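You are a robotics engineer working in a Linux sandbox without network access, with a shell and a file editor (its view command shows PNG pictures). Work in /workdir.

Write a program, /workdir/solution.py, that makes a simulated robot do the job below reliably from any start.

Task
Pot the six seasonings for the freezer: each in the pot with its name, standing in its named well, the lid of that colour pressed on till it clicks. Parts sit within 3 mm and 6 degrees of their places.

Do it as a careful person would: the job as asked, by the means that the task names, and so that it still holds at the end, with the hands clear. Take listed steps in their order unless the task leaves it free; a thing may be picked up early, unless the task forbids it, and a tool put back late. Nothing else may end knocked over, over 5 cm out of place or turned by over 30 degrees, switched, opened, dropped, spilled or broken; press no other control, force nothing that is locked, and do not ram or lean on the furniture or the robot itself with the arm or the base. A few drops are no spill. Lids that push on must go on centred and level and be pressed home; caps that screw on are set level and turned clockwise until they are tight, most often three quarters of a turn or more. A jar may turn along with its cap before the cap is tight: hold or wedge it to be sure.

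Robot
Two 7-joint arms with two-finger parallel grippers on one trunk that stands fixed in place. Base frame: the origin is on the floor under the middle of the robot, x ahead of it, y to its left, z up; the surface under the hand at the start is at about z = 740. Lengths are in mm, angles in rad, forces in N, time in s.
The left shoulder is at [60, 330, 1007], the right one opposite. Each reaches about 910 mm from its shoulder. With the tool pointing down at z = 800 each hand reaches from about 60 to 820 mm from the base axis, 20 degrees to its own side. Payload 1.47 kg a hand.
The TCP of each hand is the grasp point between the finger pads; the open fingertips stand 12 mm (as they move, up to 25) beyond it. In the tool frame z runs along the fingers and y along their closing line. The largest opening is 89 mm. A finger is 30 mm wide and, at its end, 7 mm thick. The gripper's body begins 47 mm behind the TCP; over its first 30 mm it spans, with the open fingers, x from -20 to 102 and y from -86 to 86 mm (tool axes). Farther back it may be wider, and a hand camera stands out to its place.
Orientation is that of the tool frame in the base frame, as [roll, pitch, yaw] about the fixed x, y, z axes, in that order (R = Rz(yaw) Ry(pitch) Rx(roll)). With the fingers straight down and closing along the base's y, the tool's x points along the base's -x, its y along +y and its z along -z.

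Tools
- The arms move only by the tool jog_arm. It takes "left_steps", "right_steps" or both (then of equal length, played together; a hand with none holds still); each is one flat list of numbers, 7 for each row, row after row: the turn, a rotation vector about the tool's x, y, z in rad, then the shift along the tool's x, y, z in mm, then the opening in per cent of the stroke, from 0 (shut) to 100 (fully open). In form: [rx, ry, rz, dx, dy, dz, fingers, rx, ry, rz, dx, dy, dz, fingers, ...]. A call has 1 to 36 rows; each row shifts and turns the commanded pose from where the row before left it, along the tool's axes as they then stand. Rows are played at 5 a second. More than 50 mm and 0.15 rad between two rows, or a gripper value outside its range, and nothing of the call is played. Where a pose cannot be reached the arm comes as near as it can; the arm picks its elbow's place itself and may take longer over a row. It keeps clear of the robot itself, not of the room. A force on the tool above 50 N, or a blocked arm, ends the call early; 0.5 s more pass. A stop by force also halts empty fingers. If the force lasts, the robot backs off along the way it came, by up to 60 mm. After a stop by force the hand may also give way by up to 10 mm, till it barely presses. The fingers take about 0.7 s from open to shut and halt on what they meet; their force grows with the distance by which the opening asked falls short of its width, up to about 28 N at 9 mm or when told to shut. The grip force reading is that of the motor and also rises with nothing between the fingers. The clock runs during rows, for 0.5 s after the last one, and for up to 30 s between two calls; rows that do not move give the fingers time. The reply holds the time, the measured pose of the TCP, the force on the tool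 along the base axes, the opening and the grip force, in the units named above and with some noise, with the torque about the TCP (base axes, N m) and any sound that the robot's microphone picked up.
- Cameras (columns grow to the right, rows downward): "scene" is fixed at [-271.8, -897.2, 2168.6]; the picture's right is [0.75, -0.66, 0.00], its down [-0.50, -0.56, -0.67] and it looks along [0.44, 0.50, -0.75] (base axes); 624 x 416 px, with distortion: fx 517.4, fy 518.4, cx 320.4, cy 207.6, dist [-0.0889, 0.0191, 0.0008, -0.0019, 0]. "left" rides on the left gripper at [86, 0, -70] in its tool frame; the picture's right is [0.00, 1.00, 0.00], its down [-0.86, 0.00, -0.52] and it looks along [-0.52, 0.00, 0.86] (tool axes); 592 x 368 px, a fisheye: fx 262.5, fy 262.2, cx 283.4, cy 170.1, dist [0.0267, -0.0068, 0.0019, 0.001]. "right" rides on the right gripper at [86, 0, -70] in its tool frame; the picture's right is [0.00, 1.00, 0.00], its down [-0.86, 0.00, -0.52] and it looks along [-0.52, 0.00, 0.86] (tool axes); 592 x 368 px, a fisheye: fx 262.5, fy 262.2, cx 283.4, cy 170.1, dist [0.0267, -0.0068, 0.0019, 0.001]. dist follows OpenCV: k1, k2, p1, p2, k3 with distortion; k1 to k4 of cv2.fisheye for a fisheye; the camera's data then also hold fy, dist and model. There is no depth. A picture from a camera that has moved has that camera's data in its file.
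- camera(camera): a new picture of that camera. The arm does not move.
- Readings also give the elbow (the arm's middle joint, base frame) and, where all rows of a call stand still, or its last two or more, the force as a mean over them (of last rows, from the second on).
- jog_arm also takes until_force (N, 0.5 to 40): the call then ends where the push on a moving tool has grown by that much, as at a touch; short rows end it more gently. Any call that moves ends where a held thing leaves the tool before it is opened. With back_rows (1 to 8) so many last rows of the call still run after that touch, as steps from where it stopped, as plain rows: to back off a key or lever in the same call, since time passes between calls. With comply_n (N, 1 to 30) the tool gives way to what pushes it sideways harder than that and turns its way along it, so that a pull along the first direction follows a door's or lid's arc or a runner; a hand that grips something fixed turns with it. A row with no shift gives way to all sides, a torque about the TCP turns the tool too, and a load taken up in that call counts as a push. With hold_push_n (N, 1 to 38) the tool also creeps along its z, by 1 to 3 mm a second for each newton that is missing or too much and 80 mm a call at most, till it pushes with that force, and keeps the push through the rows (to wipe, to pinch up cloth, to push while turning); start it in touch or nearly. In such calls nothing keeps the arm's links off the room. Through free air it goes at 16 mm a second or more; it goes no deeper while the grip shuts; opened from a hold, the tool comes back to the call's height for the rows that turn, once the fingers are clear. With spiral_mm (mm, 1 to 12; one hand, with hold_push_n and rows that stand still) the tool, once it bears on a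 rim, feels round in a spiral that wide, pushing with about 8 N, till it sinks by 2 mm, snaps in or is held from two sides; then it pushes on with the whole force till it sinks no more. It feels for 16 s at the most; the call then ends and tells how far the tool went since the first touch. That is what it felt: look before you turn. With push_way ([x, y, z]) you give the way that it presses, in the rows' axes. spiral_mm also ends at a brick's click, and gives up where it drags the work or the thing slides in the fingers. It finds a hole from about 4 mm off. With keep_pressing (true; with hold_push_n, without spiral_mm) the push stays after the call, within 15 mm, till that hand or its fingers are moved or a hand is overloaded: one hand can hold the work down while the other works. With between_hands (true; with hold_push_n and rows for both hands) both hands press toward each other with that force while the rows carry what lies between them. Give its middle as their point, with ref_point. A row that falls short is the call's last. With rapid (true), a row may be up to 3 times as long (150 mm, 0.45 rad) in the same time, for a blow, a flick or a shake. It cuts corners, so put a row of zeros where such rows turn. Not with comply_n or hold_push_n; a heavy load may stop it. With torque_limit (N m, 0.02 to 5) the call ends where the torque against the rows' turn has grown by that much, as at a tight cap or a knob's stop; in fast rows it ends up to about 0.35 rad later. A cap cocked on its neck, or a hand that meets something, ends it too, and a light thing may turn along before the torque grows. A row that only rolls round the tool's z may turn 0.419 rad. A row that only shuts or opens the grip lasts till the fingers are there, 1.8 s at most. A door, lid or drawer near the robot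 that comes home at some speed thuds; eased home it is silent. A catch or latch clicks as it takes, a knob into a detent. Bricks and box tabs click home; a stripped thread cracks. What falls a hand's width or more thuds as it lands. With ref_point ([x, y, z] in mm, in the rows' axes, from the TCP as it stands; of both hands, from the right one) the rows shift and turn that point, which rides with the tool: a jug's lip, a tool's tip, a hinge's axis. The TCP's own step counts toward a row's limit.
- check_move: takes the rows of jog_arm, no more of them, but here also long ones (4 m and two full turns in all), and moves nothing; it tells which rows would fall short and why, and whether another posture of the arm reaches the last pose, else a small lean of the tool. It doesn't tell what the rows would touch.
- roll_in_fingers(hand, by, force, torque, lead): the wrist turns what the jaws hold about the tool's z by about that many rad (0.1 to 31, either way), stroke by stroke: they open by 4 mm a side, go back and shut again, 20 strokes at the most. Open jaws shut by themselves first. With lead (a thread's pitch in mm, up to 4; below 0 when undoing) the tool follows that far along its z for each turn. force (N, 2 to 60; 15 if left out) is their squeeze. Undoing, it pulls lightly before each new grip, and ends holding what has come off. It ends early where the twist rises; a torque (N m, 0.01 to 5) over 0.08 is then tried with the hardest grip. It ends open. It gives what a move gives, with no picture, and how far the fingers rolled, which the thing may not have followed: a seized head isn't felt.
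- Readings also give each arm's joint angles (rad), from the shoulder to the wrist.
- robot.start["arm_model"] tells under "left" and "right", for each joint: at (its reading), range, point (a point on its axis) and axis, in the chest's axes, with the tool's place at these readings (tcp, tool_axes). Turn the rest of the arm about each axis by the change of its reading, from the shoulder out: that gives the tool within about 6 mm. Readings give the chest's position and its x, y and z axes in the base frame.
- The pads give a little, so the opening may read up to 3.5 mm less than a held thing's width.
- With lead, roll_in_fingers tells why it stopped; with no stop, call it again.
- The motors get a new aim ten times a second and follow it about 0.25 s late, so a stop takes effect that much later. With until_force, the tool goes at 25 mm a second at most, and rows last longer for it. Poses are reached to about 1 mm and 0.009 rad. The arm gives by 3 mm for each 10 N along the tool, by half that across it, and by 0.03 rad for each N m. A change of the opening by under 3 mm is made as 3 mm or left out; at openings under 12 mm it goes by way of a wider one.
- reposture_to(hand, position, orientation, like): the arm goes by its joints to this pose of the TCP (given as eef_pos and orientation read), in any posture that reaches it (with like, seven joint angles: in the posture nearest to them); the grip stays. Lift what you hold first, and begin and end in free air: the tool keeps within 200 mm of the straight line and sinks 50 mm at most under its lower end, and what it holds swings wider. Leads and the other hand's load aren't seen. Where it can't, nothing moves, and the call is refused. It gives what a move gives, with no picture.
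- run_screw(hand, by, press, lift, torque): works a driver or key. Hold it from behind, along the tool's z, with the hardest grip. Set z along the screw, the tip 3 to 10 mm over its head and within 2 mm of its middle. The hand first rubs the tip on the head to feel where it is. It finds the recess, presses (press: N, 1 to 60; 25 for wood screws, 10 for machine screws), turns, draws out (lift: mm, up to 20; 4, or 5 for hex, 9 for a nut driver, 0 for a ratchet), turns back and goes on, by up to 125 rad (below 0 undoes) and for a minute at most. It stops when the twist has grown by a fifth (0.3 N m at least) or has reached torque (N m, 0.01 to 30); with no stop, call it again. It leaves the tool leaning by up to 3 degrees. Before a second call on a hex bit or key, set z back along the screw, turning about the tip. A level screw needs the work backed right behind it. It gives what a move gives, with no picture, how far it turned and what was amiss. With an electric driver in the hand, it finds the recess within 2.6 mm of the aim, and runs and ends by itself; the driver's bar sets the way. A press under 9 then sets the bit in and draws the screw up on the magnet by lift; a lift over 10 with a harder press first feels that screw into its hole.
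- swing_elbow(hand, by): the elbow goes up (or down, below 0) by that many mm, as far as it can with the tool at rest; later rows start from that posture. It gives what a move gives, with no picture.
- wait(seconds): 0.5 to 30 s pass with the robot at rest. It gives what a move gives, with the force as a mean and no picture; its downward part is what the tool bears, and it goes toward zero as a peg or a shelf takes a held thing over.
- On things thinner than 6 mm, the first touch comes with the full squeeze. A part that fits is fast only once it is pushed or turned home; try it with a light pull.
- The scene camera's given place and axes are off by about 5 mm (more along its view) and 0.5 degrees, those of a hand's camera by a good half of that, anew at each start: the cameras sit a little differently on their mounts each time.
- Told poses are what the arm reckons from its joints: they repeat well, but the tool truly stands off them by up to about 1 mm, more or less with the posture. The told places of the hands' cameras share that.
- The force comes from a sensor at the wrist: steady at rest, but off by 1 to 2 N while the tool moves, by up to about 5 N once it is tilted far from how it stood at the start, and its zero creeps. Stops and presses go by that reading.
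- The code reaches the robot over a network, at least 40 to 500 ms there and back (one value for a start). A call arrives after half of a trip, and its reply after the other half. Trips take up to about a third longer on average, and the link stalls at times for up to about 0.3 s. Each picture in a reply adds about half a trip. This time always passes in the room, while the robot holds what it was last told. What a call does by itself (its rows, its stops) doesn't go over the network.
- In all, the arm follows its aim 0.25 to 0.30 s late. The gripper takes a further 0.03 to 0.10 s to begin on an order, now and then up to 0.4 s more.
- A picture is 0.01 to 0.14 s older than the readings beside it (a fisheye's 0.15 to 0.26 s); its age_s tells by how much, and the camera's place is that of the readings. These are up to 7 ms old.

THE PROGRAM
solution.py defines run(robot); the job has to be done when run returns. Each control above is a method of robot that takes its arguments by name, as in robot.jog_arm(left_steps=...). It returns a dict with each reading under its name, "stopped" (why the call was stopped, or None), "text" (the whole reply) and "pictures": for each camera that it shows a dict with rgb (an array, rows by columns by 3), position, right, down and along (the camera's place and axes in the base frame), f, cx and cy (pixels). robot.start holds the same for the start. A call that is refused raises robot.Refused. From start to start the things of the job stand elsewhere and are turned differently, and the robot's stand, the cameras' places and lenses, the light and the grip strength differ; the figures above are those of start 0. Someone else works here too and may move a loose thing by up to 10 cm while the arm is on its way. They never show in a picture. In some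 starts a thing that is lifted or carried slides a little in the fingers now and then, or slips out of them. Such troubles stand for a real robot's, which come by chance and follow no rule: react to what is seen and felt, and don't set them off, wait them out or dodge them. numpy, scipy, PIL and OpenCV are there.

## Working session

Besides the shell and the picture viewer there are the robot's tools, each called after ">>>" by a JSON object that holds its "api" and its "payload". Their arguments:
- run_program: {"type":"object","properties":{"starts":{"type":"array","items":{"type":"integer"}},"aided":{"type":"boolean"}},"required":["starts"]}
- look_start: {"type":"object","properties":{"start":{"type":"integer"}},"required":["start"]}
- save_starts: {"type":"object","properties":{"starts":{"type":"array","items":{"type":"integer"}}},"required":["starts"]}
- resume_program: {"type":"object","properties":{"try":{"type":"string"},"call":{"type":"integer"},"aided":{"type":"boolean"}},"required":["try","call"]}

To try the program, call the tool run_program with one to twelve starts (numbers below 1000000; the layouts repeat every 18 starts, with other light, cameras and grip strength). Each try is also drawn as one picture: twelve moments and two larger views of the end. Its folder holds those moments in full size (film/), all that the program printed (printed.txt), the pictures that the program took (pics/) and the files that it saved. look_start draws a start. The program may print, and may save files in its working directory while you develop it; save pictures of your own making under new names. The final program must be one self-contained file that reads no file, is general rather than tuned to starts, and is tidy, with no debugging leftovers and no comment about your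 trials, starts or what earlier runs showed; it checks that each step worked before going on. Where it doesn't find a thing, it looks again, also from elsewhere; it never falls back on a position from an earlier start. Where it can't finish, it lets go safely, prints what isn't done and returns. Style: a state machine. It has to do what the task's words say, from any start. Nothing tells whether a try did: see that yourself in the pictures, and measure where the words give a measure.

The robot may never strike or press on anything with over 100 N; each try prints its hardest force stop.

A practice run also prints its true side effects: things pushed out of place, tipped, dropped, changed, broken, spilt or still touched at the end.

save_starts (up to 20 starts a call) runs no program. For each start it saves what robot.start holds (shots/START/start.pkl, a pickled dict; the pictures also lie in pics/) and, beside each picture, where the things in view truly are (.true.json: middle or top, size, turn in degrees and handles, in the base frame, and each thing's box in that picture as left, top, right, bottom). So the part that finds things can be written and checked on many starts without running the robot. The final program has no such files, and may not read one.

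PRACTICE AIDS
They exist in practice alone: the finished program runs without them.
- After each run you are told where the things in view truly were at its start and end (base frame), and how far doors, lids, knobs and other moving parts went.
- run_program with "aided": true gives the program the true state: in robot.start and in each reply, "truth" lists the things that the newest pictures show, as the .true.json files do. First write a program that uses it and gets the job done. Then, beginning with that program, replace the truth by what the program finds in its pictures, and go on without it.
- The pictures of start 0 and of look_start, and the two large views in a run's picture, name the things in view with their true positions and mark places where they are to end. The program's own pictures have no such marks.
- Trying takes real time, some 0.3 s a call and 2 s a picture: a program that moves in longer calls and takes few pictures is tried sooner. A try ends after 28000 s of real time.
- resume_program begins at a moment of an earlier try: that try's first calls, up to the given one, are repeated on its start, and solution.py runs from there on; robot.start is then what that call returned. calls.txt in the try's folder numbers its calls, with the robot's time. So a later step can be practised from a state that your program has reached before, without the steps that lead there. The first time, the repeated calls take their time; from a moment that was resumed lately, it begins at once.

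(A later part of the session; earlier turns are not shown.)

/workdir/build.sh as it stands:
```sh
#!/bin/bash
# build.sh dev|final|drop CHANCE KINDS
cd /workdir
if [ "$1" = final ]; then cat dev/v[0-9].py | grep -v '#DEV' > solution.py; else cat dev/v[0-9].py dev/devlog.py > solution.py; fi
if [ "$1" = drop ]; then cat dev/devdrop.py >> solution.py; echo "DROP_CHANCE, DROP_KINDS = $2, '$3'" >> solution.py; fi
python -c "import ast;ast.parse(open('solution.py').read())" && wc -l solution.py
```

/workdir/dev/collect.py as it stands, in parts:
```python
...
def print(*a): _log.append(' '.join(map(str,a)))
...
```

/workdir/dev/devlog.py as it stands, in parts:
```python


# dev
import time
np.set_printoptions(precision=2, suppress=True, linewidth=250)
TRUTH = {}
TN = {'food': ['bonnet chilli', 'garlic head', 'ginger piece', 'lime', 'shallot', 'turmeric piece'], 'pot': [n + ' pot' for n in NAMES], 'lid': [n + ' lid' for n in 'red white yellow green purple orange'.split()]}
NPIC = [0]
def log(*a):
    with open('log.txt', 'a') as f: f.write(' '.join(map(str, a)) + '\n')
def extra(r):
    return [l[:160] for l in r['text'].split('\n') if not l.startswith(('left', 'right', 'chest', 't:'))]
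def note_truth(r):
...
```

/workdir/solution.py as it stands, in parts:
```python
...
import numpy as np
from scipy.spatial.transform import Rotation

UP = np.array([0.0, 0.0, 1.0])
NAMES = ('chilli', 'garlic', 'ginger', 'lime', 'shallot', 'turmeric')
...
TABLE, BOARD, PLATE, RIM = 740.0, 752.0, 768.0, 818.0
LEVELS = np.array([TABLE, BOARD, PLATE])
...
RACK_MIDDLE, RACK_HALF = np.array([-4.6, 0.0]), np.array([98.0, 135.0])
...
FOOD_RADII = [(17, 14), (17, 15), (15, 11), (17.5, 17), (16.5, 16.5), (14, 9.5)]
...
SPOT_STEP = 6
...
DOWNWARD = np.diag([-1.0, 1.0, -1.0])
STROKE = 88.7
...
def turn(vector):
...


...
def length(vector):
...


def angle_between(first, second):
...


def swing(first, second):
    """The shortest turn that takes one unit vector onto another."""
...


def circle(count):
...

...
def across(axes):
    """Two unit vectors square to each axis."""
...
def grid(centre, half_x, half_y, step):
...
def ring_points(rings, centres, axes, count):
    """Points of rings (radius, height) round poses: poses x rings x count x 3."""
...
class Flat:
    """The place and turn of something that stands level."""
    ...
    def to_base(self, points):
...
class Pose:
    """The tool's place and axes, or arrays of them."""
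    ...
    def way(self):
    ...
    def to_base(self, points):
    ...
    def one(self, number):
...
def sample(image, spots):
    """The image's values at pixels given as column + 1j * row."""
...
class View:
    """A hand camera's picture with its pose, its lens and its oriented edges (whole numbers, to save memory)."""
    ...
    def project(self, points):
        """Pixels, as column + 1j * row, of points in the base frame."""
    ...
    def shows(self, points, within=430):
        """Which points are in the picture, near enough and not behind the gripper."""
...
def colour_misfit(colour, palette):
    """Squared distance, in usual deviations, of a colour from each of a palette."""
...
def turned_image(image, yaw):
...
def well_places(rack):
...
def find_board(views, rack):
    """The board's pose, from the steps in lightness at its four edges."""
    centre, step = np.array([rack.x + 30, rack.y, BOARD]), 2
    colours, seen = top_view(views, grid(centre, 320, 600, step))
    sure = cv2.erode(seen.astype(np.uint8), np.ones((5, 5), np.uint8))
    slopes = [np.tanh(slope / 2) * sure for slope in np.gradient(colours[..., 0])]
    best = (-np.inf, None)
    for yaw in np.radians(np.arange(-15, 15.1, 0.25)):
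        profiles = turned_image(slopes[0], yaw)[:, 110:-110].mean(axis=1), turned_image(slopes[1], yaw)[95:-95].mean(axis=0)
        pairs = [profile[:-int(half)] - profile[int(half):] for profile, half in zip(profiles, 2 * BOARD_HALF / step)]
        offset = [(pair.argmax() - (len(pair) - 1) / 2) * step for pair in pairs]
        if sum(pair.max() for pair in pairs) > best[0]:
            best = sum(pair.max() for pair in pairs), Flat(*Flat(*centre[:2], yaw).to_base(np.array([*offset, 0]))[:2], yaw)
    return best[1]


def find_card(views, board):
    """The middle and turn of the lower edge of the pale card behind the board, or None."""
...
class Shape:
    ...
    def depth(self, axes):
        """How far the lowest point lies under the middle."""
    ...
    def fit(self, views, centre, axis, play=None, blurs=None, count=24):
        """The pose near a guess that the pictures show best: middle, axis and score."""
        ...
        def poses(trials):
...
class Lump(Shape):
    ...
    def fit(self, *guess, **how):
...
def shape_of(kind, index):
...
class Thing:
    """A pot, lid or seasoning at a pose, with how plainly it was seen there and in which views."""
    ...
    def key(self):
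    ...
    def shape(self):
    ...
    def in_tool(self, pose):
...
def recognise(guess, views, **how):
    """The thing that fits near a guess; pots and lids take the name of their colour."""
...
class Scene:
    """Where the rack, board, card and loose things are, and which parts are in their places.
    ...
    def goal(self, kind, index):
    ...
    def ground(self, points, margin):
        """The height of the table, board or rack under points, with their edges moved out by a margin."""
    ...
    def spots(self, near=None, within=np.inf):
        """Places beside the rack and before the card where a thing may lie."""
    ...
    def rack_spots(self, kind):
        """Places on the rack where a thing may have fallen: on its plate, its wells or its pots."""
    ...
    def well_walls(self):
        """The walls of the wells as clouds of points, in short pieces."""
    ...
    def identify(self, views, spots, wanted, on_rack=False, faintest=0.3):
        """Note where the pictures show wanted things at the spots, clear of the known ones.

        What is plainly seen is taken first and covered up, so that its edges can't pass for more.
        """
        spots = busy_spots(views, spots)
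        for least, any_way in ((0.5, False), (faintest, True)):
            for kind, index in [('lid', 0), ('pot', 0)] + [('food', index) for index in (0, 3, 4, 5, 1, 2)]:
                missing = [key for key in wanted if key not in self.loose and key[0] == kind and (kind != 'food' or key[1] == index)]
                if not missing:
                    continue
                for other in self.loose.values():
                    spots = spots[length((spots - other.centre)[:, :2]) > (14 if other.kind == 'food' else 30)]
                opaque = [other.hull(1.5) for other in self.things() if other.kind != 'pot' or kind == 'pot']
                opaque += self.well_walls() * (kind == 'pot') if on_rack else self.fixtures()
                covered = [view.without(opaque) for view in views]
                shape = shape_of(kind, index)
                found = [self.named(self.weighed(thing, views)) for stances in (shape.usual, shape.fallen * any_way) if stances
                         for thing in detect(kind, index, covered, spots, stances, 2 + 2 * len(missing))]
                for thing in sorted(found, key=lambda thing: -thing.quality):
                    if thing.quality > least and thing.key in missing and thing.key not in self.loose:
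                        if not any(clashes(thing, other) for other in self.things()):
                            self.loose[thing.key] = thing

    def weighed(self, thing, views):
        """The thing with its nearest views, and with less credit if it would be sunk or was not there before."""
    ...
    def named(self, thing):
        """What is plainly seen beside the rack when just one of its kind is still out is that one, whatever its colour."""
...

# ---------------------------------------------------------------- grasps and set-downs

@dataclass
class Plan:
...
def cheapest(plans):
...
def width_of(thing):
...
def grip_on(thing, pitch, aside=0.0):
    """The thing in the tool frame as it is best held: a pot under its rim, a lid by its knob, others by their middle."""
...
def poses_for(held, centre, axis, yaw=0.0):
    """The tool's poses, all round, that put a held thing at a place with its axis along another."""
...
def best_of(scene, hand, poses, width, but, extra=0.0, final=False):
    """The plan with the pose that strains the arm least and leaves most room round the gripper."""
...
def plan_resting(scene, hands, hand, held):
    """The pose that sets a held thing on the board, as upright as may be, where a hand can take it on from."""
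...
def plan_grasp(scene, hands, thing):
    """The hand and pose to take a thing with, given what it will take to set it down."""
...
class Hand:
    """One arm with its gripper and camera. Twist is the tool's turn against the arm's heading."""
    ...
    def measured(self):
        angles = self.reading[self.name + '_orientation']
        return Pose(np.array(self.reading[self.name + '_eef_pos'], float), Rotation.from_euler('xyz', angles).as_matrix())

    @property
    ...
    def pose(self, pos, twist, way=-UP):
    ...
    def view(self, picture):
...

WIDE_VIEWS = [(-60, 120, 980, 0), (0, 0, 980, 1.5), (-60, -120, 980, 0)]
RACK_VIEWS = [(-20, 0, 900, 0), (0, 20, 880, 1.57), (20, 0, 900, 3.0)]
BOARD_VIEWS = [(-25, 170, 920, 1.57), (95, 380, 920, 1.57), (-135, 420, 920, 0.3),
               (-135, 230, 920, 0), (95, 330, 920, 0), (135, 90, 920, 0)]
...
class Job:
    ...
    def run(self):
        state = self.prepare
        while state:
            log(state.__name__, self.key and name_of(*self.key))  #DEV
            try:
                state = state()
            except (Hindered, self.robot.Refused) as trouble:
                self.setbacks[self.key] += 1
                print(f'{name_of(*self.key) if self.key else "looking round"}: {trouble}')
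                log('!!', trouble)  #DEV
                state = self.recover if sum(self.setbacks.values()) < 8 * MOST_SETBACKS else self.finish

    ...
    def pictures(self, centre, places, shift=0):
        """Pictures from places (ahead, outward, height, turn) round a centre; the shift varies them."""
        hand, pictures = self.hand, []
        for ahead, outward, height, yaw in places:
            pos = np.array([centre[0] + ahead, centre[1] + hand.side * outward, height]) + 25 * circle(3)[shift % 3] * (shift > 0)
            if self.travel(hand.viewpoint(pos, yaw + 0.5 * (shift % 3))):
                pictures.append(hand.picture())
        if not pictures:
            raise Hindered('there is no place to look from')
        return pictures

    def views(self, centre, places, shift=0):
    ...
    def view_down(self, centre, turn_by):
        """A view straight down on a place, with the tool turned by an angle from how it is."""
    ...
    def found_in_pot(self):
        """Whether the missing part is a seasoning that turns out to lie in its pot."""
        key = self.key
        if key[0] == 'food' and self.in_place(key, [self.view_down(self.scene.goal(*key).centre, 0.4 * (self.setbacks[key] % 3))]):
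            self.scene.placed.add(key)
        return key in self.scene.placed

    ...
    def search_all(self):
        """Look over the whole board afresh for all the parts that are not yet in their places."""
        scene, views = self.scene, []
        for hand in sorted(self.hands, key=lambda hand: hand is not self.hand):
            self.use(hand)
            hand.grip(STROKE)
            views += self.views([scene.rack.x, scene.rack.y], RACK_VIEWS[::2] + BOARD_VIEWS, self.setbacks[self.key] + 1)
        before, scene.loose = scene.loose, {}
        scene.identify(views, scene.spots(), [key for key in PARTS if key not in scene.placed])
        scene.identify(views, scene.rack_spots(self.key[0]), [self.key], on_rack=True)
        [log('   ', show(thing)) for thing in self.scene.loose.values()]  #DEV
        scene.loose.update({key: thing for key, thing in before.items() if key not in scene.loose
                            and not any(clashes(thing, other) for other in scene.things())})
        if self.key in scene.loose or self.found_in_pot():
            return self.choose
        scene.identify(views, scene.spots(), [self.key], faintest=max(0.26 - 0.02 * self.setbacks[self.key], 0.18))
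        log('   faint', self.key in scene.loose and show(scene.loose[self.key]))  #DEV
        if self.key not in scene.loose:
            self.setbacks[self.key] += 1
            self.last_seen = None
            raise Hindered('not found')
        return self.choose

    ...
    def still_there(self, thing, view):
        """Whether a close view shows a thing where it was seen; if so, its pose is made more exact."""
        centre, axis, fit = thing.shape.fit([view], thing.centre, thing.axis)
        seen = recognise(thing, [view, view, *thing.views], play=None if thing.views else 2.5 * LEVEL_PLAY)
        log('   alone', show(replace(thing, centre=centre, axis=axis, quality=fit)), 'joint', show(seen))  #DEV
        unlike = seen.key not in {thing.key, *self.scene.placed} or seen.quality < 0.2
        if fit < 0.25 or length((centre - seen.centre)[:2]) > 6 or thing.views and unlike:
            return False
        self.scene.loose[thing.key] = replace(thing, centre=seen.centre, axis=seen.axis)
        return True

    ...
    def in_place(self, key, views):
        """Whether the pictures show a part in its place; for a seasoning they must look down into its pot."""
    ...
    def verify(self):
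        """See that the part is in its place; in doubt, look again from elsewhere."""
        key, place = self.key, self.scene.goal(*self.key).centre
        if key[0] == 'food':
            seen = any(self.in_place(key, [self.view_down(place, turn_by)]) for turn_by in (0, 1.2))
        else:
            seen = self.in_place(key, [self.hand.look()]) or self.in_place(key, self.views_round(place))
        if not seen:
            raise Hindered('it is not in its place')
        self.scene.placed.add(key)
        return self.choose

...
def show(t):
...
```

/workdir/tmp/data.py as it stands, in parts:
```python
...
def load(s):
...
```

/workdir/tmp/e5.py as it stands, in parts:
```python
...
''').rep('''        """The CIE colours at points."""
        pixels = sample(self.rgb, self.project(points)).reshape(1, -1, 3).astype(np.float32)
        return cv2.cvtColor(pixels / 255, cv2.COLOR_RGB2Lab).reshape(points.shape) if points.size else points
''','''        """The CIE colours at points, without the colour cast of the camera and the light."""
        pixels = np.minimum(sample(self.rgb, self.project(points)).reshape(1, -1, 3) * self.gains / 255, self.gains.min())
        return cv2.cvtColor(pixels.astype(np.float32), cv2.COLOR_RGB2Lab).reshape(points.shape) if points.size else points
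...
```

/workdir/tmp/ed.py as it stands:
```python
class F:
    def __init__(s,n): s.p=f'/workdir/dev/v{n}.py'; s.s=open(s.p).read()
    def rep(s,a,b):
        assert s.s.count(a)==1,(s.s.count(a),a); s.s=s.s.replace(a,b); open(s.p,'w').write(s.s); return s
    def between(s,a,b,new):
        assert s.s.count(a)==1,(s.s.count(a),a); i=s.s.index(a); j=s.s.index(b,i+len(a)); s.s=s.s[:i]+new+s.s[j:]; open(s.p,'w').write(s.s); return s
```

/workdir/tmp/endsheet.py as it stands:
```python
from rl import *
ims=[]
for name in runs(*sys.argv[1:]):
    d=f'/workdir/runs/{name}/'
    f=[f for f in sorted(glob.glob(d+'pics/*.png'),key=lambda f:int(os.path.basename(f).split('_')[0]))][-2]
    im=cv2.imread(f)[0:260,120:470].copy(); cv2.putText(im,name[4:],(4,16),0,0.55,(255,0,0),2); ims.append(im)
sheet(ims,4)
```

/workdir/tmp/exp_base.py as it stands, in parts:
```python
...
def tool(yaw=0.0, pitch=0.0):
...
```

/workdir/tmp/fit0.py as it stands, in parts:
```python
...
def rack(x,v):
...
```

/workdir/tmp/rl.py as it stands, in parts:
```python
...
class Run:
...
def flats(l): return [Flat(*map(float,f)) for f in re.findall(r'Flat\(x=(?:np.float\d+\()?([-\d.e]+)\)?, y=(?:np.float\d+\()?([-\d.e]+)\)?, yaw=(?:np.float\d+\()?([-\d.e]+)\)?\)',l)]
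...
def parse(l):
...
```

```bash
cd /workdir && python tmp/sum.py 028 | cut -c1-220; python tmp/endsheet.py 028; sed -n '/^carry garlic lid/,/^align garlic lid/p' runs/028_start217/log.txt | cut -c1-200 | head -40
```

```text
028_start210 t 600.7 spirals 0 repostures 0 All six seasonings are potted, in their wells, with their li
028_start211 t 602.1 spirals 0 repostures 0 All six seasonings are potted, in their wells, with their li
   570:  held [ 1.08 -0. 27.93] [-0.01 0. -1. ] -> [ 1.23 0.42 27.55] [ 0.1 0. -1. ] chilli lid [529.5 112. 862.2] tilt 6 q 0.64 SLID
028_start212 t 592.3 spirals 0 repostures 0 All six seasonings are potted, in their wells, with their li
028_start213 t 622.7 spirals 0 repostures 1 All six seasonings are potted, in their wells, with their li
028_start214 t 621.1 spirals 0 repostures 0 All six seasonings are potted, in their wells, with their li
028_start215 t 722.6 spirals 1 repostures 0 All six seasonings are potted, in their wells, with their li
028_start216 t 704.9 spirals 0 repostures 0 All six seasonings are potted, in their wells, with their li
028_start217 t 573.5 spirals 0 repostures 2 All six seasonings are potted, in their wells, with their li
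   539: [carry garlic lid] t=463.1 stopped in row 14 (right hand): the held thing left the tool
028_start218 t 668.9 spirals 0 repostures 0 All six seasonings are potted, in their wells, with their li
028_start219 t 660.0 spirals 0 repostures 0 All six seasonings are potted, in their wells, with their li
carry garlic lid
   plan right 0.0 True [544.62 -76.79 848.14] [ 0.  0. -1.] 3.36
   jog right 16 {} [544.62 -76.79 890.  ] err [  6.18 -69.81   0.4 ] F [0.0, -0.1, 0.3] w 0.0 t 463.1 ['stopped in row 14 (right hand): the held thing left the tool; the commanded pose is now the meas
!! stopped in row 14 (right hand): the held thing left the tool
recover garlic lid
search_near garlic lid
   jog right 2 {} [ 550.8 -146.6  890.4] err [ 0.  -0.3 -0.1] F [0.2, -0.2, 0.4] w 88.8 t 464.7 []
   jog right 17 {} [ 497.74 -200.35  930.  ] err [-0.44 -0.15 -0.5 ] F [0.3, 0.0, 0.2] w 88.8 t 468.8 []
   PIC 65 cpu 65
   jog right 13 {} [ 552.74 -165.35  920.  ] err [ 0.26 -0.35  0.2 ] F [0.3, -0.4, 0.5] w 88.8 t 472.1 []
   PIC 66 cpu 65
   jog right 14 {} [ 572.74 -225.35  930.  ] err [-0.34 -0.25  0.8 ] F [-0.1, -0.1, 0.3] w 88.8 t 475.7 []
   PIC 67 cpu 65
   found garlic lid [ 544.  -238.2  764.9] tilt 11 q 0.94
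approach garlic lid
   plan right 0.3 True [ 544.   -243.59  791.79] [-0.    0.2  -0.98] 4.33
   jog right 5 {} [ 544.12 -258.48  865.3 ] err [-0.22 -0.72  0.4 ] F [0.4, -0.4, 0.1] w 39.2 t 478.2 []
   PIC 68 cpu 65
   alone garlic lid [ 543.9 -237.1  764.2] tilt 14 q 0.78 joint garlic lid [ 544.2 -237.9  765.1] tilt 13 q 0.92
grasp garlic lid
   plan right 0.3 True [ 544.38 -243.84  791.82] [-0.01  0.22 -0.98] 4.33
   jog right 2 {} [ 544.85 -260.13  865.02] err [ 0.35 -0.67  0.98] F [0.0, -0.4, 0.2] w 39.2 t 479.6 []
   jog right 10 {'until_force': 5} [ 544.38 -243.84  791.82] err [-1.18  0.14  0.18] F [0.5, -0.6, 0.3] w 39.2 t 483.9 []
   jog right 2 {} [ 543.2 -243.7  792. ] err [ 0.1  0.1 -1. ] F [0.4, -0.5, 0.9] w 19.6 t 485.0 []
carry garlic lid
   plan right 0.0 True [543.96 -76.42 846.56] [-0.  0. -1.] 4.41
   jog right 9 {} [543.96 -76.42 890.  ] err [ 0.14  0.22 -0.2 ] F [0.3, -0.5, 0.0] w 19.6 t 487.5 []
align garlic lid
```

View /workdir/tmp/a.png

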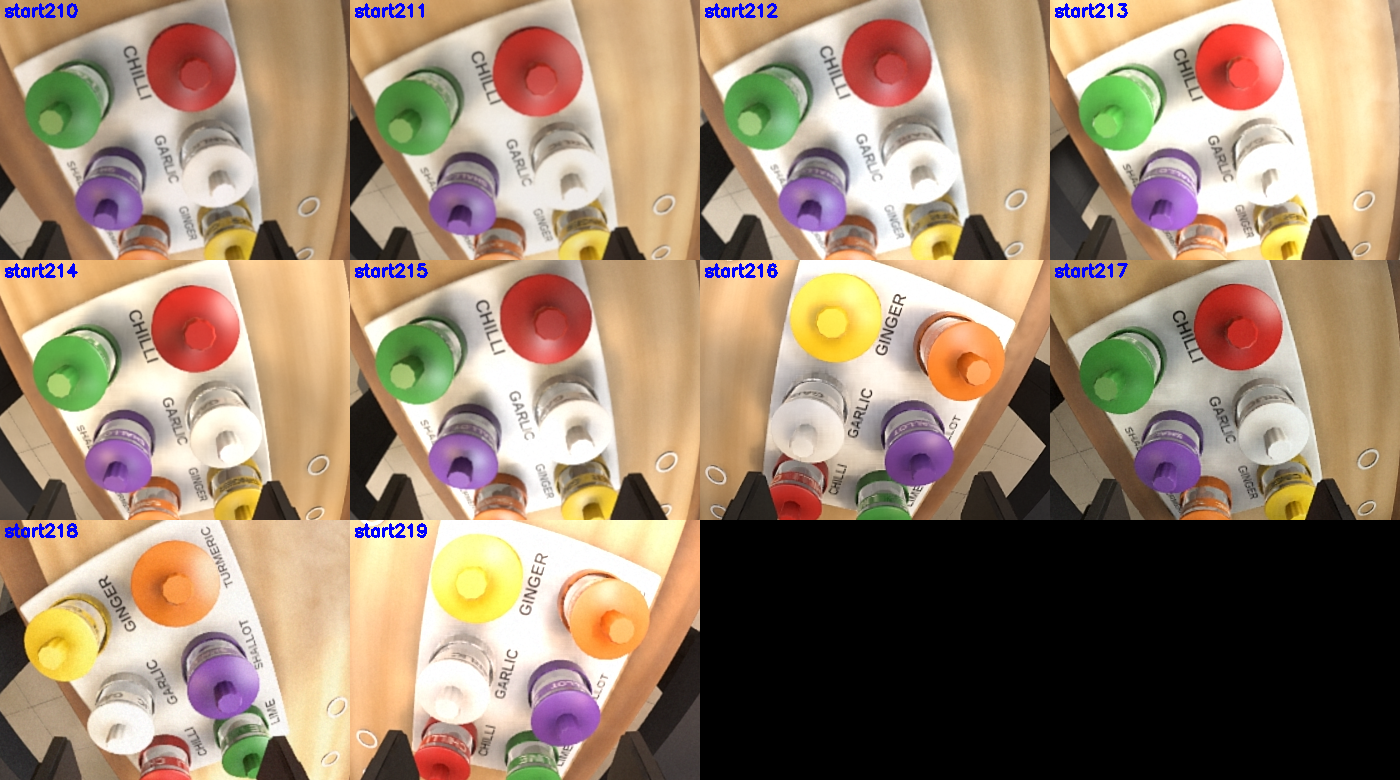

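```bash
cd /workdir && ./build.sh final && python -m pyflakes solution.py 2>&1 | head; awk 'length>128{print FILENAME": "FNR": "length": "$0}' solution.py; grep -n -i 'log(\|DEV\|truth\|open(\|debug\|start [0-9]\|trial[^s]' solution.py; python - <<'E'
import ast,re
src=open('solution.py').read(); t=ast.parse(src)
names=set()
for n in ast.walk(t):
    if isinstance(n,(ast.FunctionDef,ast.ClassDef)): names.add(n.name)
for n in t.body:
    if isinstance(n,ast.Assign):
        for x in ast.walk(n.targets[0]):
            if isinstance(x,ast.Name): names.add(x.id)
    if isinstance(n,(ast.Import,ast.ImportFrom)): names|={a.asname or a.name for a in n.names}
for n in ast.walk(t):
    if isinstance(n,ast.Attribute) and isinstance(n.ctx,ast.Store): names.add(n.attr)
print('used once only:',[n for n in names if len(re.findall(r'\b'+n+r'\b',src))<2])
for f in ast.walk(t):
    if isinstance(f,ast.FunctionDef):
        st={x.id for x in ast.walk(f) if isinstance(x,ast.Name) and isinstance(x.ctx,ast.Store)}|{a.arg for a in f.args.args}
        ld={x.id for x in ast.walk(f) if isinstance(x,ast.Name) and isinstance(x.ctx,ast.Load)}
        if st-ld-{'_','self'}: print(f.name,st-ld-{'_','self'})
E
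```

```text
1500 solution.py
python3.13: No module named pyflakes
solution.py: 599: 138:     return Thing(guess.kind, index, centre, axis, fit - 0.025 * misfits.min(), upturned=axis[2] < (0.25 if guess.kind == 'lid' else -0.3))
solution.py: 615: 138:         play = np.block([[np.diag([1.5, 0.4, 1.5]) @ tool.rot.T, np.zeros((3, 3))], [np.zeros(3), 0.05 * np.cross(tool.rot[:, 1], axis)]])
solution.py: 757: 129:         walls = ring_points(list(itertools.product((26, 32), (0, 17))), well_places(self.rack), np.tile(UP, (len(NAMES), 1)), 12)
solution.py: 768: 133:                 missing = [key for key in wanted if key not in self.loose and key[0] == kind and (kind != 'food' or key[1] == index)]
solution.py: 794: 136:         return replace(thing, index=out[0]) if len(out) == 1 and thing.quality > 0.4 and self.ground(thing.centre, 0) < PLATE else thing
solution.py: 813: 129:     widths = {'pot': 53.0, 'lid': 58.0} if thing.upturned else {'pot': 55.0, 'lid': 20.0, 'food': 2 * FOOD_RADII[thing.index][0]}
solution.py: 869: 131:     costs = np.minimum(onward, 30) + np.square(np.maximum(70 - room, 0) / 10) + np.interp(spare, [0, 0.3, 0.6, 2.2], [0, 2, 9, 41])
solution.py: 872: 139:     return cheapest(best_of(scene, hand, poses_for(leaning, spots[number] + rise, UP), width_of(held) + 15, [held.key], costs[number] + 10)
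solution.py: 897: 153:         extra = np.square(short * poses.way[:, 2] / 2) + abs(aside) / 2 + np.square(pitch / (0.1 if thing.kind == 'lid' else 0.7)) * (not thing.upturned)
solution.py: 997: 143:             self.clicked |= any(line.startswith('heard') and ('snap' in line or 'click' in line) for line in self.reading['text'].splitlines())
solution.py: 1146: 130:             pos = np.array([centre[0] + ahead, centre[1] + hand.side * outward, height]) + 25 * circle(3)[shift % 3] * (shift > 0)
solution.py: 1228: 131:         if key[0] == 'food' and self.in_place(key, [self.view_down(self.scene.goal(*key).centre, 0.4 * (self.setbacks[key] % 3))]):
solution.py: 1348: 132:             seen = recognise(guess, [view], play=play, blurs=(5,) * 4 + (2.5,) * 5 + guess.shape.blurs, count=40).in_tool(view.tool)
solution.py: 1422: 139:         self.scene.loose[self.key] = replace(thing, centre=np.array([*thing.centre[:2], BOARD + thing.shape.depth(UP)]), axis=UP, views=())
solution.py: 1435: 131:         return fit > (0.28 if goal.kind == 'pot' else 0.42) and length(centre - goal.centre) < 6 and angle_between(axis, UP) < 0.09
solution.py: 1496: 131:         print('Not in place: ' + ', '.join(left) if left else 'All six seasonings are potted, in their wells, with their lids on.')
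185:    weights = np.log(crowd // 5 + 0.5) - np.log(np.arange(1, crowd // 5 + 1))
295:    """Squared distance, in usual deviations, of a colour from each of a palette."""
used once only: []
curves {'view'}
curves {'axes'}
misfit {'axis'}
play {'axis'}
still_there {'axis'}
```

```bash
cd /workdir && for n in 1 2 3 4 5; do grep -v '#DEV' dev/v$n.py | awk -v n=$n 'length>120{print "v"n": "$0}'; done
```

```text
v1:         self.busy = cv2.GaussianBlur(np.dstack([np.abs(doubled), self.free]).astype(np.float32), (0, 0), 14)[::4, ::4].copy()
v1:         cv2.fillConvexPoly(image, cv2.convexHull(np.stack([spots.real, spots.imag], 1).round().astype(np.int32)), (0, 0, 0))
v1:         x, y, z = self.rot.T.astype(np.float32) @ (points.reshape(-1, 3) - self.pos.astype(np.float32)).astype(np.float32).T
v1:         pixels = np.minimum(sample(self.rgb, self.project(points)).reshape(1, -1, 3) * self.gains / 255, self.gains.min())
v1:         return cv2.cvtColor(pixels.astype(np.float32), cv2.COLOR_RGB2Lab).reshape(points.shape) if points.size else points
v1:     return ((light - lights) / 15) ** 2 + (paler / (5 + 0.06 * chromas)) ** 2 + (turned.imag / (3.5 + 0.03 * chromas)) ** 2
v1:         profiles = turned_image(slopes[0], yaw)[:, 110:-110].mean(axis=1), turned_image(slopes[1], yaw)[95:-95].mean(axis=0)
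v1:             best = sum(pair.max() for pair in pairs), Flat(*Flat(*centre[:2], yaw).to_base(np.array([*offset, 0]))[:2], yaw)
v2:         return np.block([[np.diag([2.5, 2.5, 2.0]), np.zeros((3, 3))], [np.zeros((2, 3)), 0.09 * np.array(across(axis))]])
v2:         return np.maximum(colour_misfit(middle, self.palette), colour_misfit(rim, self.palette)) + 20 * np.exp(-(step / 8) ** 2)
v2:     return Thing(guess.kind, index, centre, axis, fit - 0.025 * misfits.min(), upturned=axis[2] < (0.25 if guess.kind == 'lid' else -0.3))
v2:         play = np.block([[np.diag([1.5, 0.4, 1.5]) @ tool.rot.T, np.zeros((3, 3))], [np.zeros(3), 0.05 * np.cross(tool.rot[:, 1], axis)]])
v2:     total = sum(sample(view.busy, view.project(spots + 20 * UP) / 4) * view.shows(spots + 20 * UP)[:, None] for view in views)
v3:         return [thing for thing in [*self.loose.values(), *(self.goal(*key) for key in self.placed)] if thing.key not in but]
v3:         met = np.maximum(self.ground(points, 3), self.ground(points - backs[..., None] * way, 3)) >= LEVELS[:, None, None]
v3:         return np.concatenate([self.rack.to_base(grid(np.array([*RACK_MIDDLE, height]), *RACK_HALF, SPOT_STEP)).reshape(-1, 3)
v3:         walls = ring_points(list(itertools.product((26, 32), (0, 17))), well_places(self.rack), np.tile(UP, (len(NAMES), 1)), 12)
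v3:                 missing = [key for key in wanted if key not in self.loose and key[0] == kind and (kind != 'food' or key[1] == index)]
v3:                 found = [self.named(self.weighed(thing, views)) for stances in (shape.usual, shape.fallen * any_way) if stances
v3:         views = sorted((view for view in views if view.shows(thing.centre)), key=lambda view: length(view.pos - thing.centre))
v3:         """What is plainly seen beside the rack when just one of its kind is still out is that one, whatever its colour."""
v3:         return replace(thing, index=out[0]) if len(out) == 1 and thing.quality > 0.4 and self.ground(thing.centre, 0) < PLATE else thing
v3:     widths = {'pot': 53.0, 'lid': 58.0} if thing.upturned else {'pot': 55.0, 'lid': 20.0, 'food': 2 * FOOD_RADII[thing.index][0]}
v3:     """The thing in the tool frame as it is best held: a pot under its rim, a lid by its knob, others by their middle."""
v3:     rots = swing(UP, axis) @ turn((yaw + np.radians(np.arange(0, 360, 15))[:, None]) * UP) @ DOWNWARD @ swing(held.axis, -UP)
v3:     costs = np.minimum(onward, 30) + np.square(np.maximum(70 - room, 0) / 10) + np.interp(spare, [0, 0.3, 0.6, 2.2], [0, 2, 9, 41])
v3:     return cheapest(best_of(scene, hand, poses_for(leaning, spots[number] + rise, UP), width_of(held) + 15, [held.key], costs[number] + 10)
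v3:         extra = np.square(short * poses.way[:, 2] / 2) + abs(aside) / 2 + np.square(pitch / (0.1 if thing.kind == 'lid' else 0.7)) * (not thing.upturned)
v4:         return Pose(np.array(self.reading[self.name + '_eef_pos'], float), Rotation.from_euler('xyz', angles).as_matrix())
v4:         rows = [[*Rotation.from_matrix(a.rot.T @ b.rot).as_rotvec(), *((b.pos - a.pos) @ a.rot), 100 * self.opening / STROKE]
v4:             self.clicked |= any(line.startswith('heard') and ('snap' in line or 'click' in line) for line in self.reading['text'].splitlines())
v4:             self.reading = self.robot.reposture_to(hand=self.name, position=goal.pos.tolist(), like=np.array(like).tolist(),
v5:             pos = np.array([centre[0] + ahead, centre[1] + hand.side * outward, height]) + 25 * circle(3)[shift % 3] * (shift > 0)
v5:         return self.views(centre, [(-45, 0, 930, 0.3), (10, -35, 920, 1.9), (30, 25, 930, 3.7)], self.setbacks[self.key])
v5:         if key[0] == 'food' and self.in_place(key, [self.view_down(self.scene.goal(*key).centre, 0.4 * (self.setbacks[key] % 3))]):
v5:             views += self.views([scene.rack.x, scene.rack.y], RACK_VIEWS[::2] + BOARD_VIEWS, self.setbacks[self.key] + 1)
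v5:             seen = recognise(guess, [view], play=play, blurs=(5,) * 4 + (2.5,) * 5 + guess.shape.blurs, count=40).in_tool(view.tool)
v5:         self.scene.loose[self.key] = replace(thing, centre=np.array([*thing.centre[:2], BOARD + thing.shape.depth(UP)]), axis=UP, views=())
v5:             coloured = (colour_misfit(pixels.T, goal.shape.palette) < min(7 + self.setbacks[key], 12)).sum() > 0.2 * len(pixels)
v5:         return fit > (0.28 if goal.kind == 'pot' else 0.42) and length(centre - goal.centre) < 6 and angle_between(axis, UP) < 0.09
v5:         print('Not in place: ' + ', '.join(left) if left else 'All six seasonings are potted, in their wells, with their lids on.')
```

```bash
cd /workdir && rm -rf tmp/dev_bak5 && cp -r dev tmp/dev_bak5 && cd tmp && python - <<'E'
from ed import F
f=F(1)
f.rep('''        self.busy = cv2.GaussianBlur(np.dstack([np.abs(doubled), self.free]).astype(np.float32), (0, 0), 14)[::4, ::4].copy()
''','''        edges = np.dstack([np.abs(doubled), self.free]).astype(np.float32)
        self.busy = cv2.GaussianBlur(edges, (0, 0), 14)[::4, ::4].copy()
''')
f.rep('''        cv2.fillConvexPoly(image, cv2.convexHull(np.stack([spots.real, spots.imag], 1).round().astype(np.int32)), (0, 0, 0))
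''','''        outline = cv2.convexHull(np.stack([spots.real, spots.imag], 1).round().astype(np.int32))
        cv2.fillConvexPoly(image, outline, (0, 0, 0))
''')
f.rep('''        x, y, z = self.rot.T.astype(np.float32) @ (points.reshape(-1, 3) - self.pos.astype(np.float32)).astype(np.float32).T
''','''        rays = (points.reshape(-1, 3) - self.pos.astype(np.float32)).astype(np.float32)
        x, y, z = self.rot.T.astype(np.float32) @ rays.T
''')
f.rep('''        pixels = np.minimum(sample(self.rgb, self.project(points)).reshape(1, -1, 3) * self.gains / 255, self.gains.min())
        return cv2.cvtColor(pixels.astype(np.float32), cv2.COLOR_RGB2Lab).reshape(points.shape) if points.size else points
''','''        pixels = sample(self.rgb, self.project(points)).reshape(1, -1, 3)
        pixels = np.minimum(pixels * self.gains / 255, self.gains.min()).astype(np.float32)
        return cv2.cvtColor(pixels, cv2.COLOR_RGB2Lab).reshape(points.shape) if points.size else points
''')
f.rep('''    return ((light - lights) / 15) ** 2 + (paler / (5 + 0.06 * chromas)) ** 2 + (turned.imag / (3.5 + 0.03 * chromas)) ** 2
''','''    deviations = (light - lights) / 15, paler / (5 + 0.06 * chromas), turned.imag / (3.5 + 0.03 * chromas)
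    return np.square(deviations).sum(axis=0)
''')
f.rep('''        profiles = turned_image(slopes[0], yaw)[:, 110:-110].mean(axis=1), turned_image(slopes[1], yaw)[95:-95].mean(axis=0)
''','''        profiles = (turned_image(slopes[0], yaw)[:, 110:-110].mean(axis=1),
                    turned_image(slopes[1], yaw)[95:-95].mean(axis=0))
''')
f.rep('''        if sum(pair.max() for pair in pairs) > best[0]:
            best = sum(pair.max() for pair in pairs), Flat(*Flat(*centre[:2], yaw).to_base(np.array([*offset, 0]))[:2], yaw)
''','''        fit = sum(pair.max() for pair in pairs)
        if fit > best[0]:
            best = fit, Flat(*Flat(*centre[:2], yaw).to_base(np.array([*offset, 0]))[:2], yaw)
''')
f=F(2)
f.rep('''        return np.block([[np.diag([2.5, 2.5, 2.0]), np.zeros((3, 3))], [np.zeros((2, 3)), 0.09 * np.array(across(axis))]])
''','''        return block_diag(np.diag([2.5, 2.5, 2.0]), 0.09 * np.array(across(axis)))
''')
f.rep('''        return np.maximum(colour_misfit(middle, self.palette), colour_misfit(rim, self.palette)) + 20 * np.exp(-(step / 8) ** 2)
''','''        worst = np.maximum(colour_misfit(middle, self.palette), colour_misfit(rim, self.palette))
        return worst + 20 * np.exp(-(step / 8) ** 2)
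''')
f.rep('''    return Thing(guess.kind, index, centre, axis, fit - 0.025 * misfits.min(), upturned=axis[2] < (0.25 if guess.kind == 'lid' else -0.3))
''','''    upturned = axis[2] < (0.25 if guess.kind == 'lid' else -0.3)
    return Thing(guess.kind, index, centre, axis, fit - 0.025 * misfits.min(), upturned=upturned)
''')
f.rep('''        play = np.block([[np.diag([1.5, 0.4, 1.5]) @ tool.rot.T, np.zeros((3, 3))], [np.zeros(3), 0.05 * np.cross(tool.rot[:, 1], axis)]])
''','''        play = block_diag(np.diag([1.5, 0.4, 1.5]) @ tool.rot.T, 0.05 * np.cross(tool.rot[:, 1], axis))
''')
f.rep('''    total = sum(sample(view.busy, view.project(spots + 20 * UP) / 4) * view.shows(spots + 20 * UP)[:, None] for view in views)
''','''    over = spots + 20 * UP
    total = sum(sample(view.busy, view.project(over) / 4) * view.shows(over)[:, None] for view in views)
''')
F(1).rep('from scipy.spatial.transform','from scipy.linalg import block_diag\nfrom scipy.spatial.transform')
f=F(3)
f.rep('''        return [thing for thing in [*self.loose.values(), *(self.goal(*key) for key in self.placed)] if thing.key not in but]
''','''        known = [*self.loose.values(), *(self.goal(*key) for key in self.placed)]
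        return [thing for thing in known if thing.key not in but]
''')
f.rep('''        met = np.maximum(self.ground(points, 3), self.ground(points - backs[..., None] * way, 3)) >= LEVELS[:, None, None]
        return (backs * met).max(axis=(0, 2))
''','''        under = np.maximum(self.ground(points, 3), self.ground(points - backs[..., None] * way, 3))
        return (backs * (under >= LEVELS[:, None, None])).max(axis=(0, 2))
''')
f.rep('''        return np.concatenate([self.rack.to_base(grid(np.array([*RACK_MIDDLE, height]), *RACK_HALF, SPOT_STEP)).reshape(-1, 3)
                               for height in heights])
''','''        layers = [grid(np.array([*RACK_MIDDLE, height]), *RACK_HALF, SPOT_STEP) for height in heights]
        return self.rack.to_base(np.array(layers)).reshape(-1, 3)
''')
f.rep('''        walls = ring_points(list(itertools.product((26, 32), (0, 17))), well_places(self.rack), np.tile(UP, (len(NAMES), 1)), 12)
''','''        rings = list(itertools.product((26, 32), (0, 17)))
        walls = ring_points(rings, well_places(self.rack), np.tile(UP, (len(NAMES), 1)), 12)
''')
f.rep('''                missing = [key for key in wanted if key not in self.loose and key[0] == kind and (kind != 'food' or key[1] == index)]
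''','''                shape = shape_of(kind, index)
                missing = [key for key in wanted if key not in self.loose and shape_of(*key) is shape]
''')
f.rep('''                shape = shape_of(kind, index)
                found = [self.named(self.weighed(thing, views)) for stances in (shape.usual, shape.fallen * any_way) if stances
''','''                found = [self.named(self.weighed(thing, views))
                         for stances in (shape.usual, shape.fallen * any_way) if stances
''')
f.rep('''        views = sorted((view for view in views if view.shows(thing.centre)), key=lambda view: length(view.pos - thing.centre))
''','''        views = [view for view in views if view.shows(thing.centre)]
        views.sort(key=lambda view: length(view.pos - thing.centre))
''')
f.between('''        """What is plainly seen beside the rack when''','''

# ---------------------------------------------------------------- grasps''','''        """When all of its kind but one are placed, a plainly seen thing beside the rack is that one."""
        out = [index for index in range(len(NAMES)) if (thing.kind, index) not in self.placed]
        if len(out) == 1 and thing.quality > 0.4 and self.ground(thing.centre, 0) < PLATE:
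            return replace(thing, index=out[0])
        return thing
''')
f.rep('''    widths = {'pot': 53.0, 'lid': 58.0} if thing.upturned else {'pot': 55.0, 'lid': 20.0, 'food': 2 * FOOD_RADII[thing.index][0]}
    return widths[thing.kind]
''','''    if thing.upturned:
        return {'pot': 53.0, 'lid': 58.0}[thing.kind]
    return {'pot': 55.0, 'lid': 20.0, 'food': 2 * FOOD_RADII[thing.index][0]}[thing.kind]
''')
f.rep('''a pot under its rim, a lid by its knob, others by their middle."""''','''a pot under its rim, a lid by its knob, others midway."""''')
f.rep('''    rots = swing(UP, axis) @ turn((yaw + np.radians(np.arange(0, 360, 15))[:, None]) * UP) @ DOWNWARD @ swing(held.axis, -UP)
''','''    yaws = yaw + np.radians(np.arange(0, 360, 15))
    rots = swing(UP, axis) @ turn(yaws[:, None] * UP) @ DOWNWARD @ swing(held.axis, -UP)
''')
f.rep('''    costs = np.minimum(onward, 30) + np.square(np.maximum(70 - room, 0) / 10) + np.interp(spare, [0, 0.3, 0.6, 2.2], [0, 2, 9, 41])
''','''    costs = np.minimum(onward, 30) + np.square(np.maximum(70 - room, 0) / 10)
    costs += np.interp(spare, [0, 0.3, 0.6, 2.2], [0, 2, 9, 41])
''')
f.rep('''    return cheapest(best_of(scene, hand, poses_for(leaning, spots[number] + rise, UP), width_of(held) + 15, [held.key], costs[number] + 10)
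                    for number in likeliest)
''','''    return cheapest(best_of(scene, hand, poses_for(leaning, spot + rise, UP), width_of(held) + 15, [held.key], cost)
                    for spot, cost in zip(spots[likeliest], costs[likeliest] + 10))
''')
f.rep('''        extra = np.square(short * poses.way[:, 2] / 2) + abs(aside) / 2 + np.square(pitch / (0.1 if thing.kind == 'lid' else 0.7)) * (not thing.upturned)
''','''        extra = np.square(short * poses.way[:, 2] / 2) + abs(aside) / 2
        if not thing.upturned:
            extra += np.square(pitch / (0.1 if thing.kind == 'lid' else 0.7))
''')
f=F(4)
f.rep('''        angles = self.reading[self.name + '_orientation']
        return Pose(np.array(self.reading[self.name + '_eef_pos'], float), Rotation.from_euler('xyz', angles).as_matrix())
''','''        pos, angles = self.reading[self.name + '_eef_pos'], self.reading[self.name + '_orientation']
        return Pose(np.array(pos, float), Rotation.from_euler('xyz', angles).as_matrix())
''')
f.rep('''        rows = [[*Rotation.from_matrix(a.rot.T @ b.rot).as_rotvec(), *((b.pos - a.pos) @ a.rot), 100 * self.opening / STROKE]
''','''        fingers = 100 * self.opening / STROKE
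        rows = [[*Rotation.from_matrix(a.rot.T @ b.rot).as_rotvec(), *((b.pos - a.pos) @ a.rot), fingers]
''')
f.rep('''            self.clicked |= any(line.startswith('heard') and ('snap' in line or 'click' in line) for line in self.reading['text'].splitlines())
''','''            sounds = [line for line in self.reading['text'].splitlines() if line.startswith('heard')]
            self.clicked |= any('snap' in sound or 'click' in sound for sound in sounds)
''')
f.rep('''        try:
            self.reading = self.robot.reposture_to(hand=self.name, position=goal.pos.tolist(), like=np.array(like).tolist(),
                                                   orientation=Rotation.from_matrix(goal.rot).as_euler('xyz').tolist())
''','''        angles = Rotation.from_matrix(goal.rot).as_euler('xyz')
        try:
            self.reading = self.robot.reposture_to(hand=self.name, position=goal.pos.tolist(),
                                                   orientation=angles.tolist(), like=np.array(like).tolist())
''')
f=F(5)
f.rep('''        hand, pictures = self.hand, []
        for ahead, outward, height, yaw in places:
            pos = np.array([centre[0] + ahead, centre[1] + hand.side * outward, height]) + 25 * circle(3)[shift % 3] * (shift > 0)
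''','''        hand, pictures = self.hand, []
        aside = 25 * circle(3)[shift % 3] * (shift > 0)
        for ahead, outward, height, yaw in places:
            pos = np.array([centre[0] + ahead, centre[1] + hand.side * outward, height]) + aside
''')
f.rep('''        return self.views(centre, [(-45, 0, 930, 0.3), (10, -35, 920, 1.9), (30, 25, 930, 3.7)], self.setbacks[self.key])
''','''        return self.views(centre, ROUND_VIEWS, self.setbacks[self.key])
''')
f.rep('''WIDE_VIEWS = [''','''# Places to look from, round a centre: ahead, outward, height, and the tool's turn.
ROUND_VIEWS = [(-45, 0, 930, 0.3), (10, -35, 920, 1.9), (30, 25, 930, 3.7)]
WIDE_VIEWS = [''')
f.rep('''"""Pictures from places (ahead, outward, height, turn) round a centre; the shift varies them."""''','''"""Pictures from places round a centre; the shift varies them."""''')
f.rep('''        key = self.key
        if key[0] == 'food' and self.in_place(key, [self.view_down(self.scene.goal(*key).centre, 0.4 * (self.setbacks[key] % 3))]):
''','''        key, place = self.key, self.scene.goal(*self.key).centre
        if key[0] == 'food' and self.in_place(key, [self.view_down(place, 0.4 * (self.setbacks[key] % 3))]):
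''')
f.rep('''        scene, views = self.scene, []
        for hand in sorted''','''        scene, views, shift = self.scene, [], self.setbacks[self.key] + 1
        for hand in sorted''')
f.rep('''RACK_VIEWS[::2] + BOARD_VIEWS, self.setbacks[self.key] + 1)''','''RACK_VIEWS[::2] + BOARD_VIEWS, shift)''')
f.rep('''            seen = recognise(guess, [view], play=play, blurs=(5,) * 4 + (2.5,) * 5 + guess.shape.blurs, count=40).in_tool(view.tool)
''','''            blurs = (5,) * 4 + (2.5,) * 5 + guess.shape.blurs
            seen = recognise(guess, [view], play=play, blurs=blurs, count=40).in_tool(view.tool)
''')
f.rep('''        self.scene.loose[self.key] = replace(thing, centre=np.array([*thing.centre[:2], BOARD + thing.shape.depth(UP)]), axis=UP, views=())
''','''        standing = np.array([*thing.centre[:2], BOARD + thing.shape.depth(UP)])
        self.scene.loose[self.key] = replace(thing, centre=standing, axis=UP, views=())
''')
f.rep('''            coloured = (colour_misfit(pixels.T, goal.shape.palette) < min(7 + self.setbacks[key], 12)).sum() > 0.2 * len(pixels)
            return coloured and fit > 0.37 and length((centre - goal.centre)[:2]) < 20
        return fit > (0.28 if goal.kind == 'pot' else 0.42) and length(centre - goal.centre) < 6 and angle_between(axis, UP) < 0.09
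''','''            coloured = colour_misfit(pixels.T, goal.shape.palette) < min(7 + self.setbacks[key], 12)
            return coloured.sum() > 0.2 * len(pixels) and fit > 0.37 and length((centre - goal.centre)[:2]) < 20
        seated = length(centre - goal.centre) < 6 and angle_between(axis, UP) < 0.09
        return seated and fit > (0.28 if goal.kind == 'pot' else 0.42)
''')
f.rep('''        print('Not in place: ' + ', '.join(left) if left else 'All six seasonings are potted, in their wells, with their lids on.')
''','''        if left:
            print('Not in place: ' + ', '.join(left))
        else:
            print('All six seasonings are potted, in their wells, with their lids on.')
''')
f.rep('''        centre, axis, fit = thing.shape.fit([view], thing.centre, thing.axis)
''','''        centre, _, fit = thing.shape.fit([view], thing.centre, thing.axis)
''')
f.rep('''show(replace(thing, centre=centre, axis=axis, quality=fit)), 'joint\'''','''show(replace(thing, centre=centre, axis=_, quality=fit)), 'joint\'''')
f.rep('''            except (Hindered, self.robot.Refused) as trouble:
                self.setbacks''','''            except (Hindered, ValueError, self.robot.Refused) as trouble:
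                self.setbacks''')
E
cd .. && ./build.sh final && awk 'length>120{print FNR": "length": "$0}' solution.py; cat tmp/t_surv.py
```

```text
1534 solution.py
from rl import *
import time
names=[a for a in sys.argv[2:]] or list(unique_runs('016','017','018','019','020','021','022','023','024'))
for name in names[int(sys.argv[1])::2]:
    r=Run(name); vs=[r.view(n,88.7) for n in range(1,19)]; l=[l for l in r.log if l.startswith('   scene')][0]; f=flats(l)+[None]; t0=time.time()
    board=find_board(vs,f[0]); card=find_card(vs,board); sc=Scene(f[0],board,card); sc.identify(vs,sc.spots(),PARTS)
    was={}
    for l in r.log:
        if l.startswith('    ') and ' tilt ' in l: k,c,t,q=parse(l); was.setdefault(k,(c,t))
    dc=''.join(f' MOVED {name_of(*k)} {sc.loose[k].centre.round()} was {c.round()}' for k,(c,t) in was.items() if k in sc.loose and (length(sc.loose[k].centre-c)>5 or abs(np.degrees(angle_between(sc.loose[k].axis,UP))-t)>8))
    print(name[-7:],f'{time.time()-t0:.0f}s',' '.join(f'{name_of(*k)}={sc.loose[k].quality:.2f}' if k in sc.loose else f'NO {name_of(*k)}' for k in PARTS if k not in sc.loose or sc.loose[k].quality<0.42)+dc+' NOCARD'*(not card),flush=True)
```

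```bash
cd /workdir/tmp && cat > eq.py <<'E'
import sys,glob,pickle,types
from rl import *
src=''.join(l for f in sorted(glob.glob(sys.argv[1]+'/v[0-9].py')) for l in open(f) if '#DEV' not in l)
m=types.ModuleType('m'); sys.modules['m']=m; exec(src,m.__dict__)
out=[]
for name in ('027_start129','028_start218','021_start44'):
    r=Run(name); f=flats([l for l in r.log if l.startswith('   scene')][0])[0]; rack=m.Flat(f.x,f.y,f.yaw); vs=[]
    for n in range(18):
        v=r.view(n+1,88.7); h='left' if 'left' in os.path.basename(r.files[n]) else 'right'; vs.append(m.View(v.lens,r.mount[h],88.7,v.gains))
    board=m.find_board(vs,rack); sc=m.Scene(rack,board,m.find_card(vs,board)); sc.identify(vs,sc.spots(),m.PARTS)
    sc.uneven=[t.centre for t in sc.loose.values() if t.kind=='food']
    rob=types.SimpleNamespace(start=pickle.load(open('/workdir/shots/129/start.pkl','rb'))); hands=[m.Hand(rob,'left'),m.Hand(rob,'right')]
    row=[board.x,board.y,len(sc.loose),sc.rack_spots('pot').sum(),np.sum(sc.well_walls())]
    for k in m.PARTS:
        t=sc.loose[k]; p=m.plan_grasp(sc,hands,t); q=m.plan_resting(sc,hands,hands[0],m.grip_on(t,0.3))
        row+=[*t.centre,t.quality,p.cost,*p.pose.pos,q.cost,*q.pose.pos]
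    out.append(row)
np.save(sys.argv[2],np.array(out)); print(np.array(out)[:,2])
E
(OMP_NUM_THREADS=1 python eq.py /workdir/tmp/dev_bak5 old.npy & OMP_NUM_THREADS=1 python eq.py /workdir/dev new.npy; wait); python -c "
import numpy as np; a,b=np.load('old.npy'),np.load('new.npy'); print(np.nanmax(np.abs(a-b)))"; cd ..; ./build.sh final; grep -c 'DEV\|log(' solution.py; grep -n 'log(' solution.py
```

```text
[18. 18. 18.]
[18. 18. 18.]
0.0
1534 solution.py
1
186:    weights = np.log(crowd // 5 + 0.5) - np.log(np.arange(1, crowd // 5 + 1))
```

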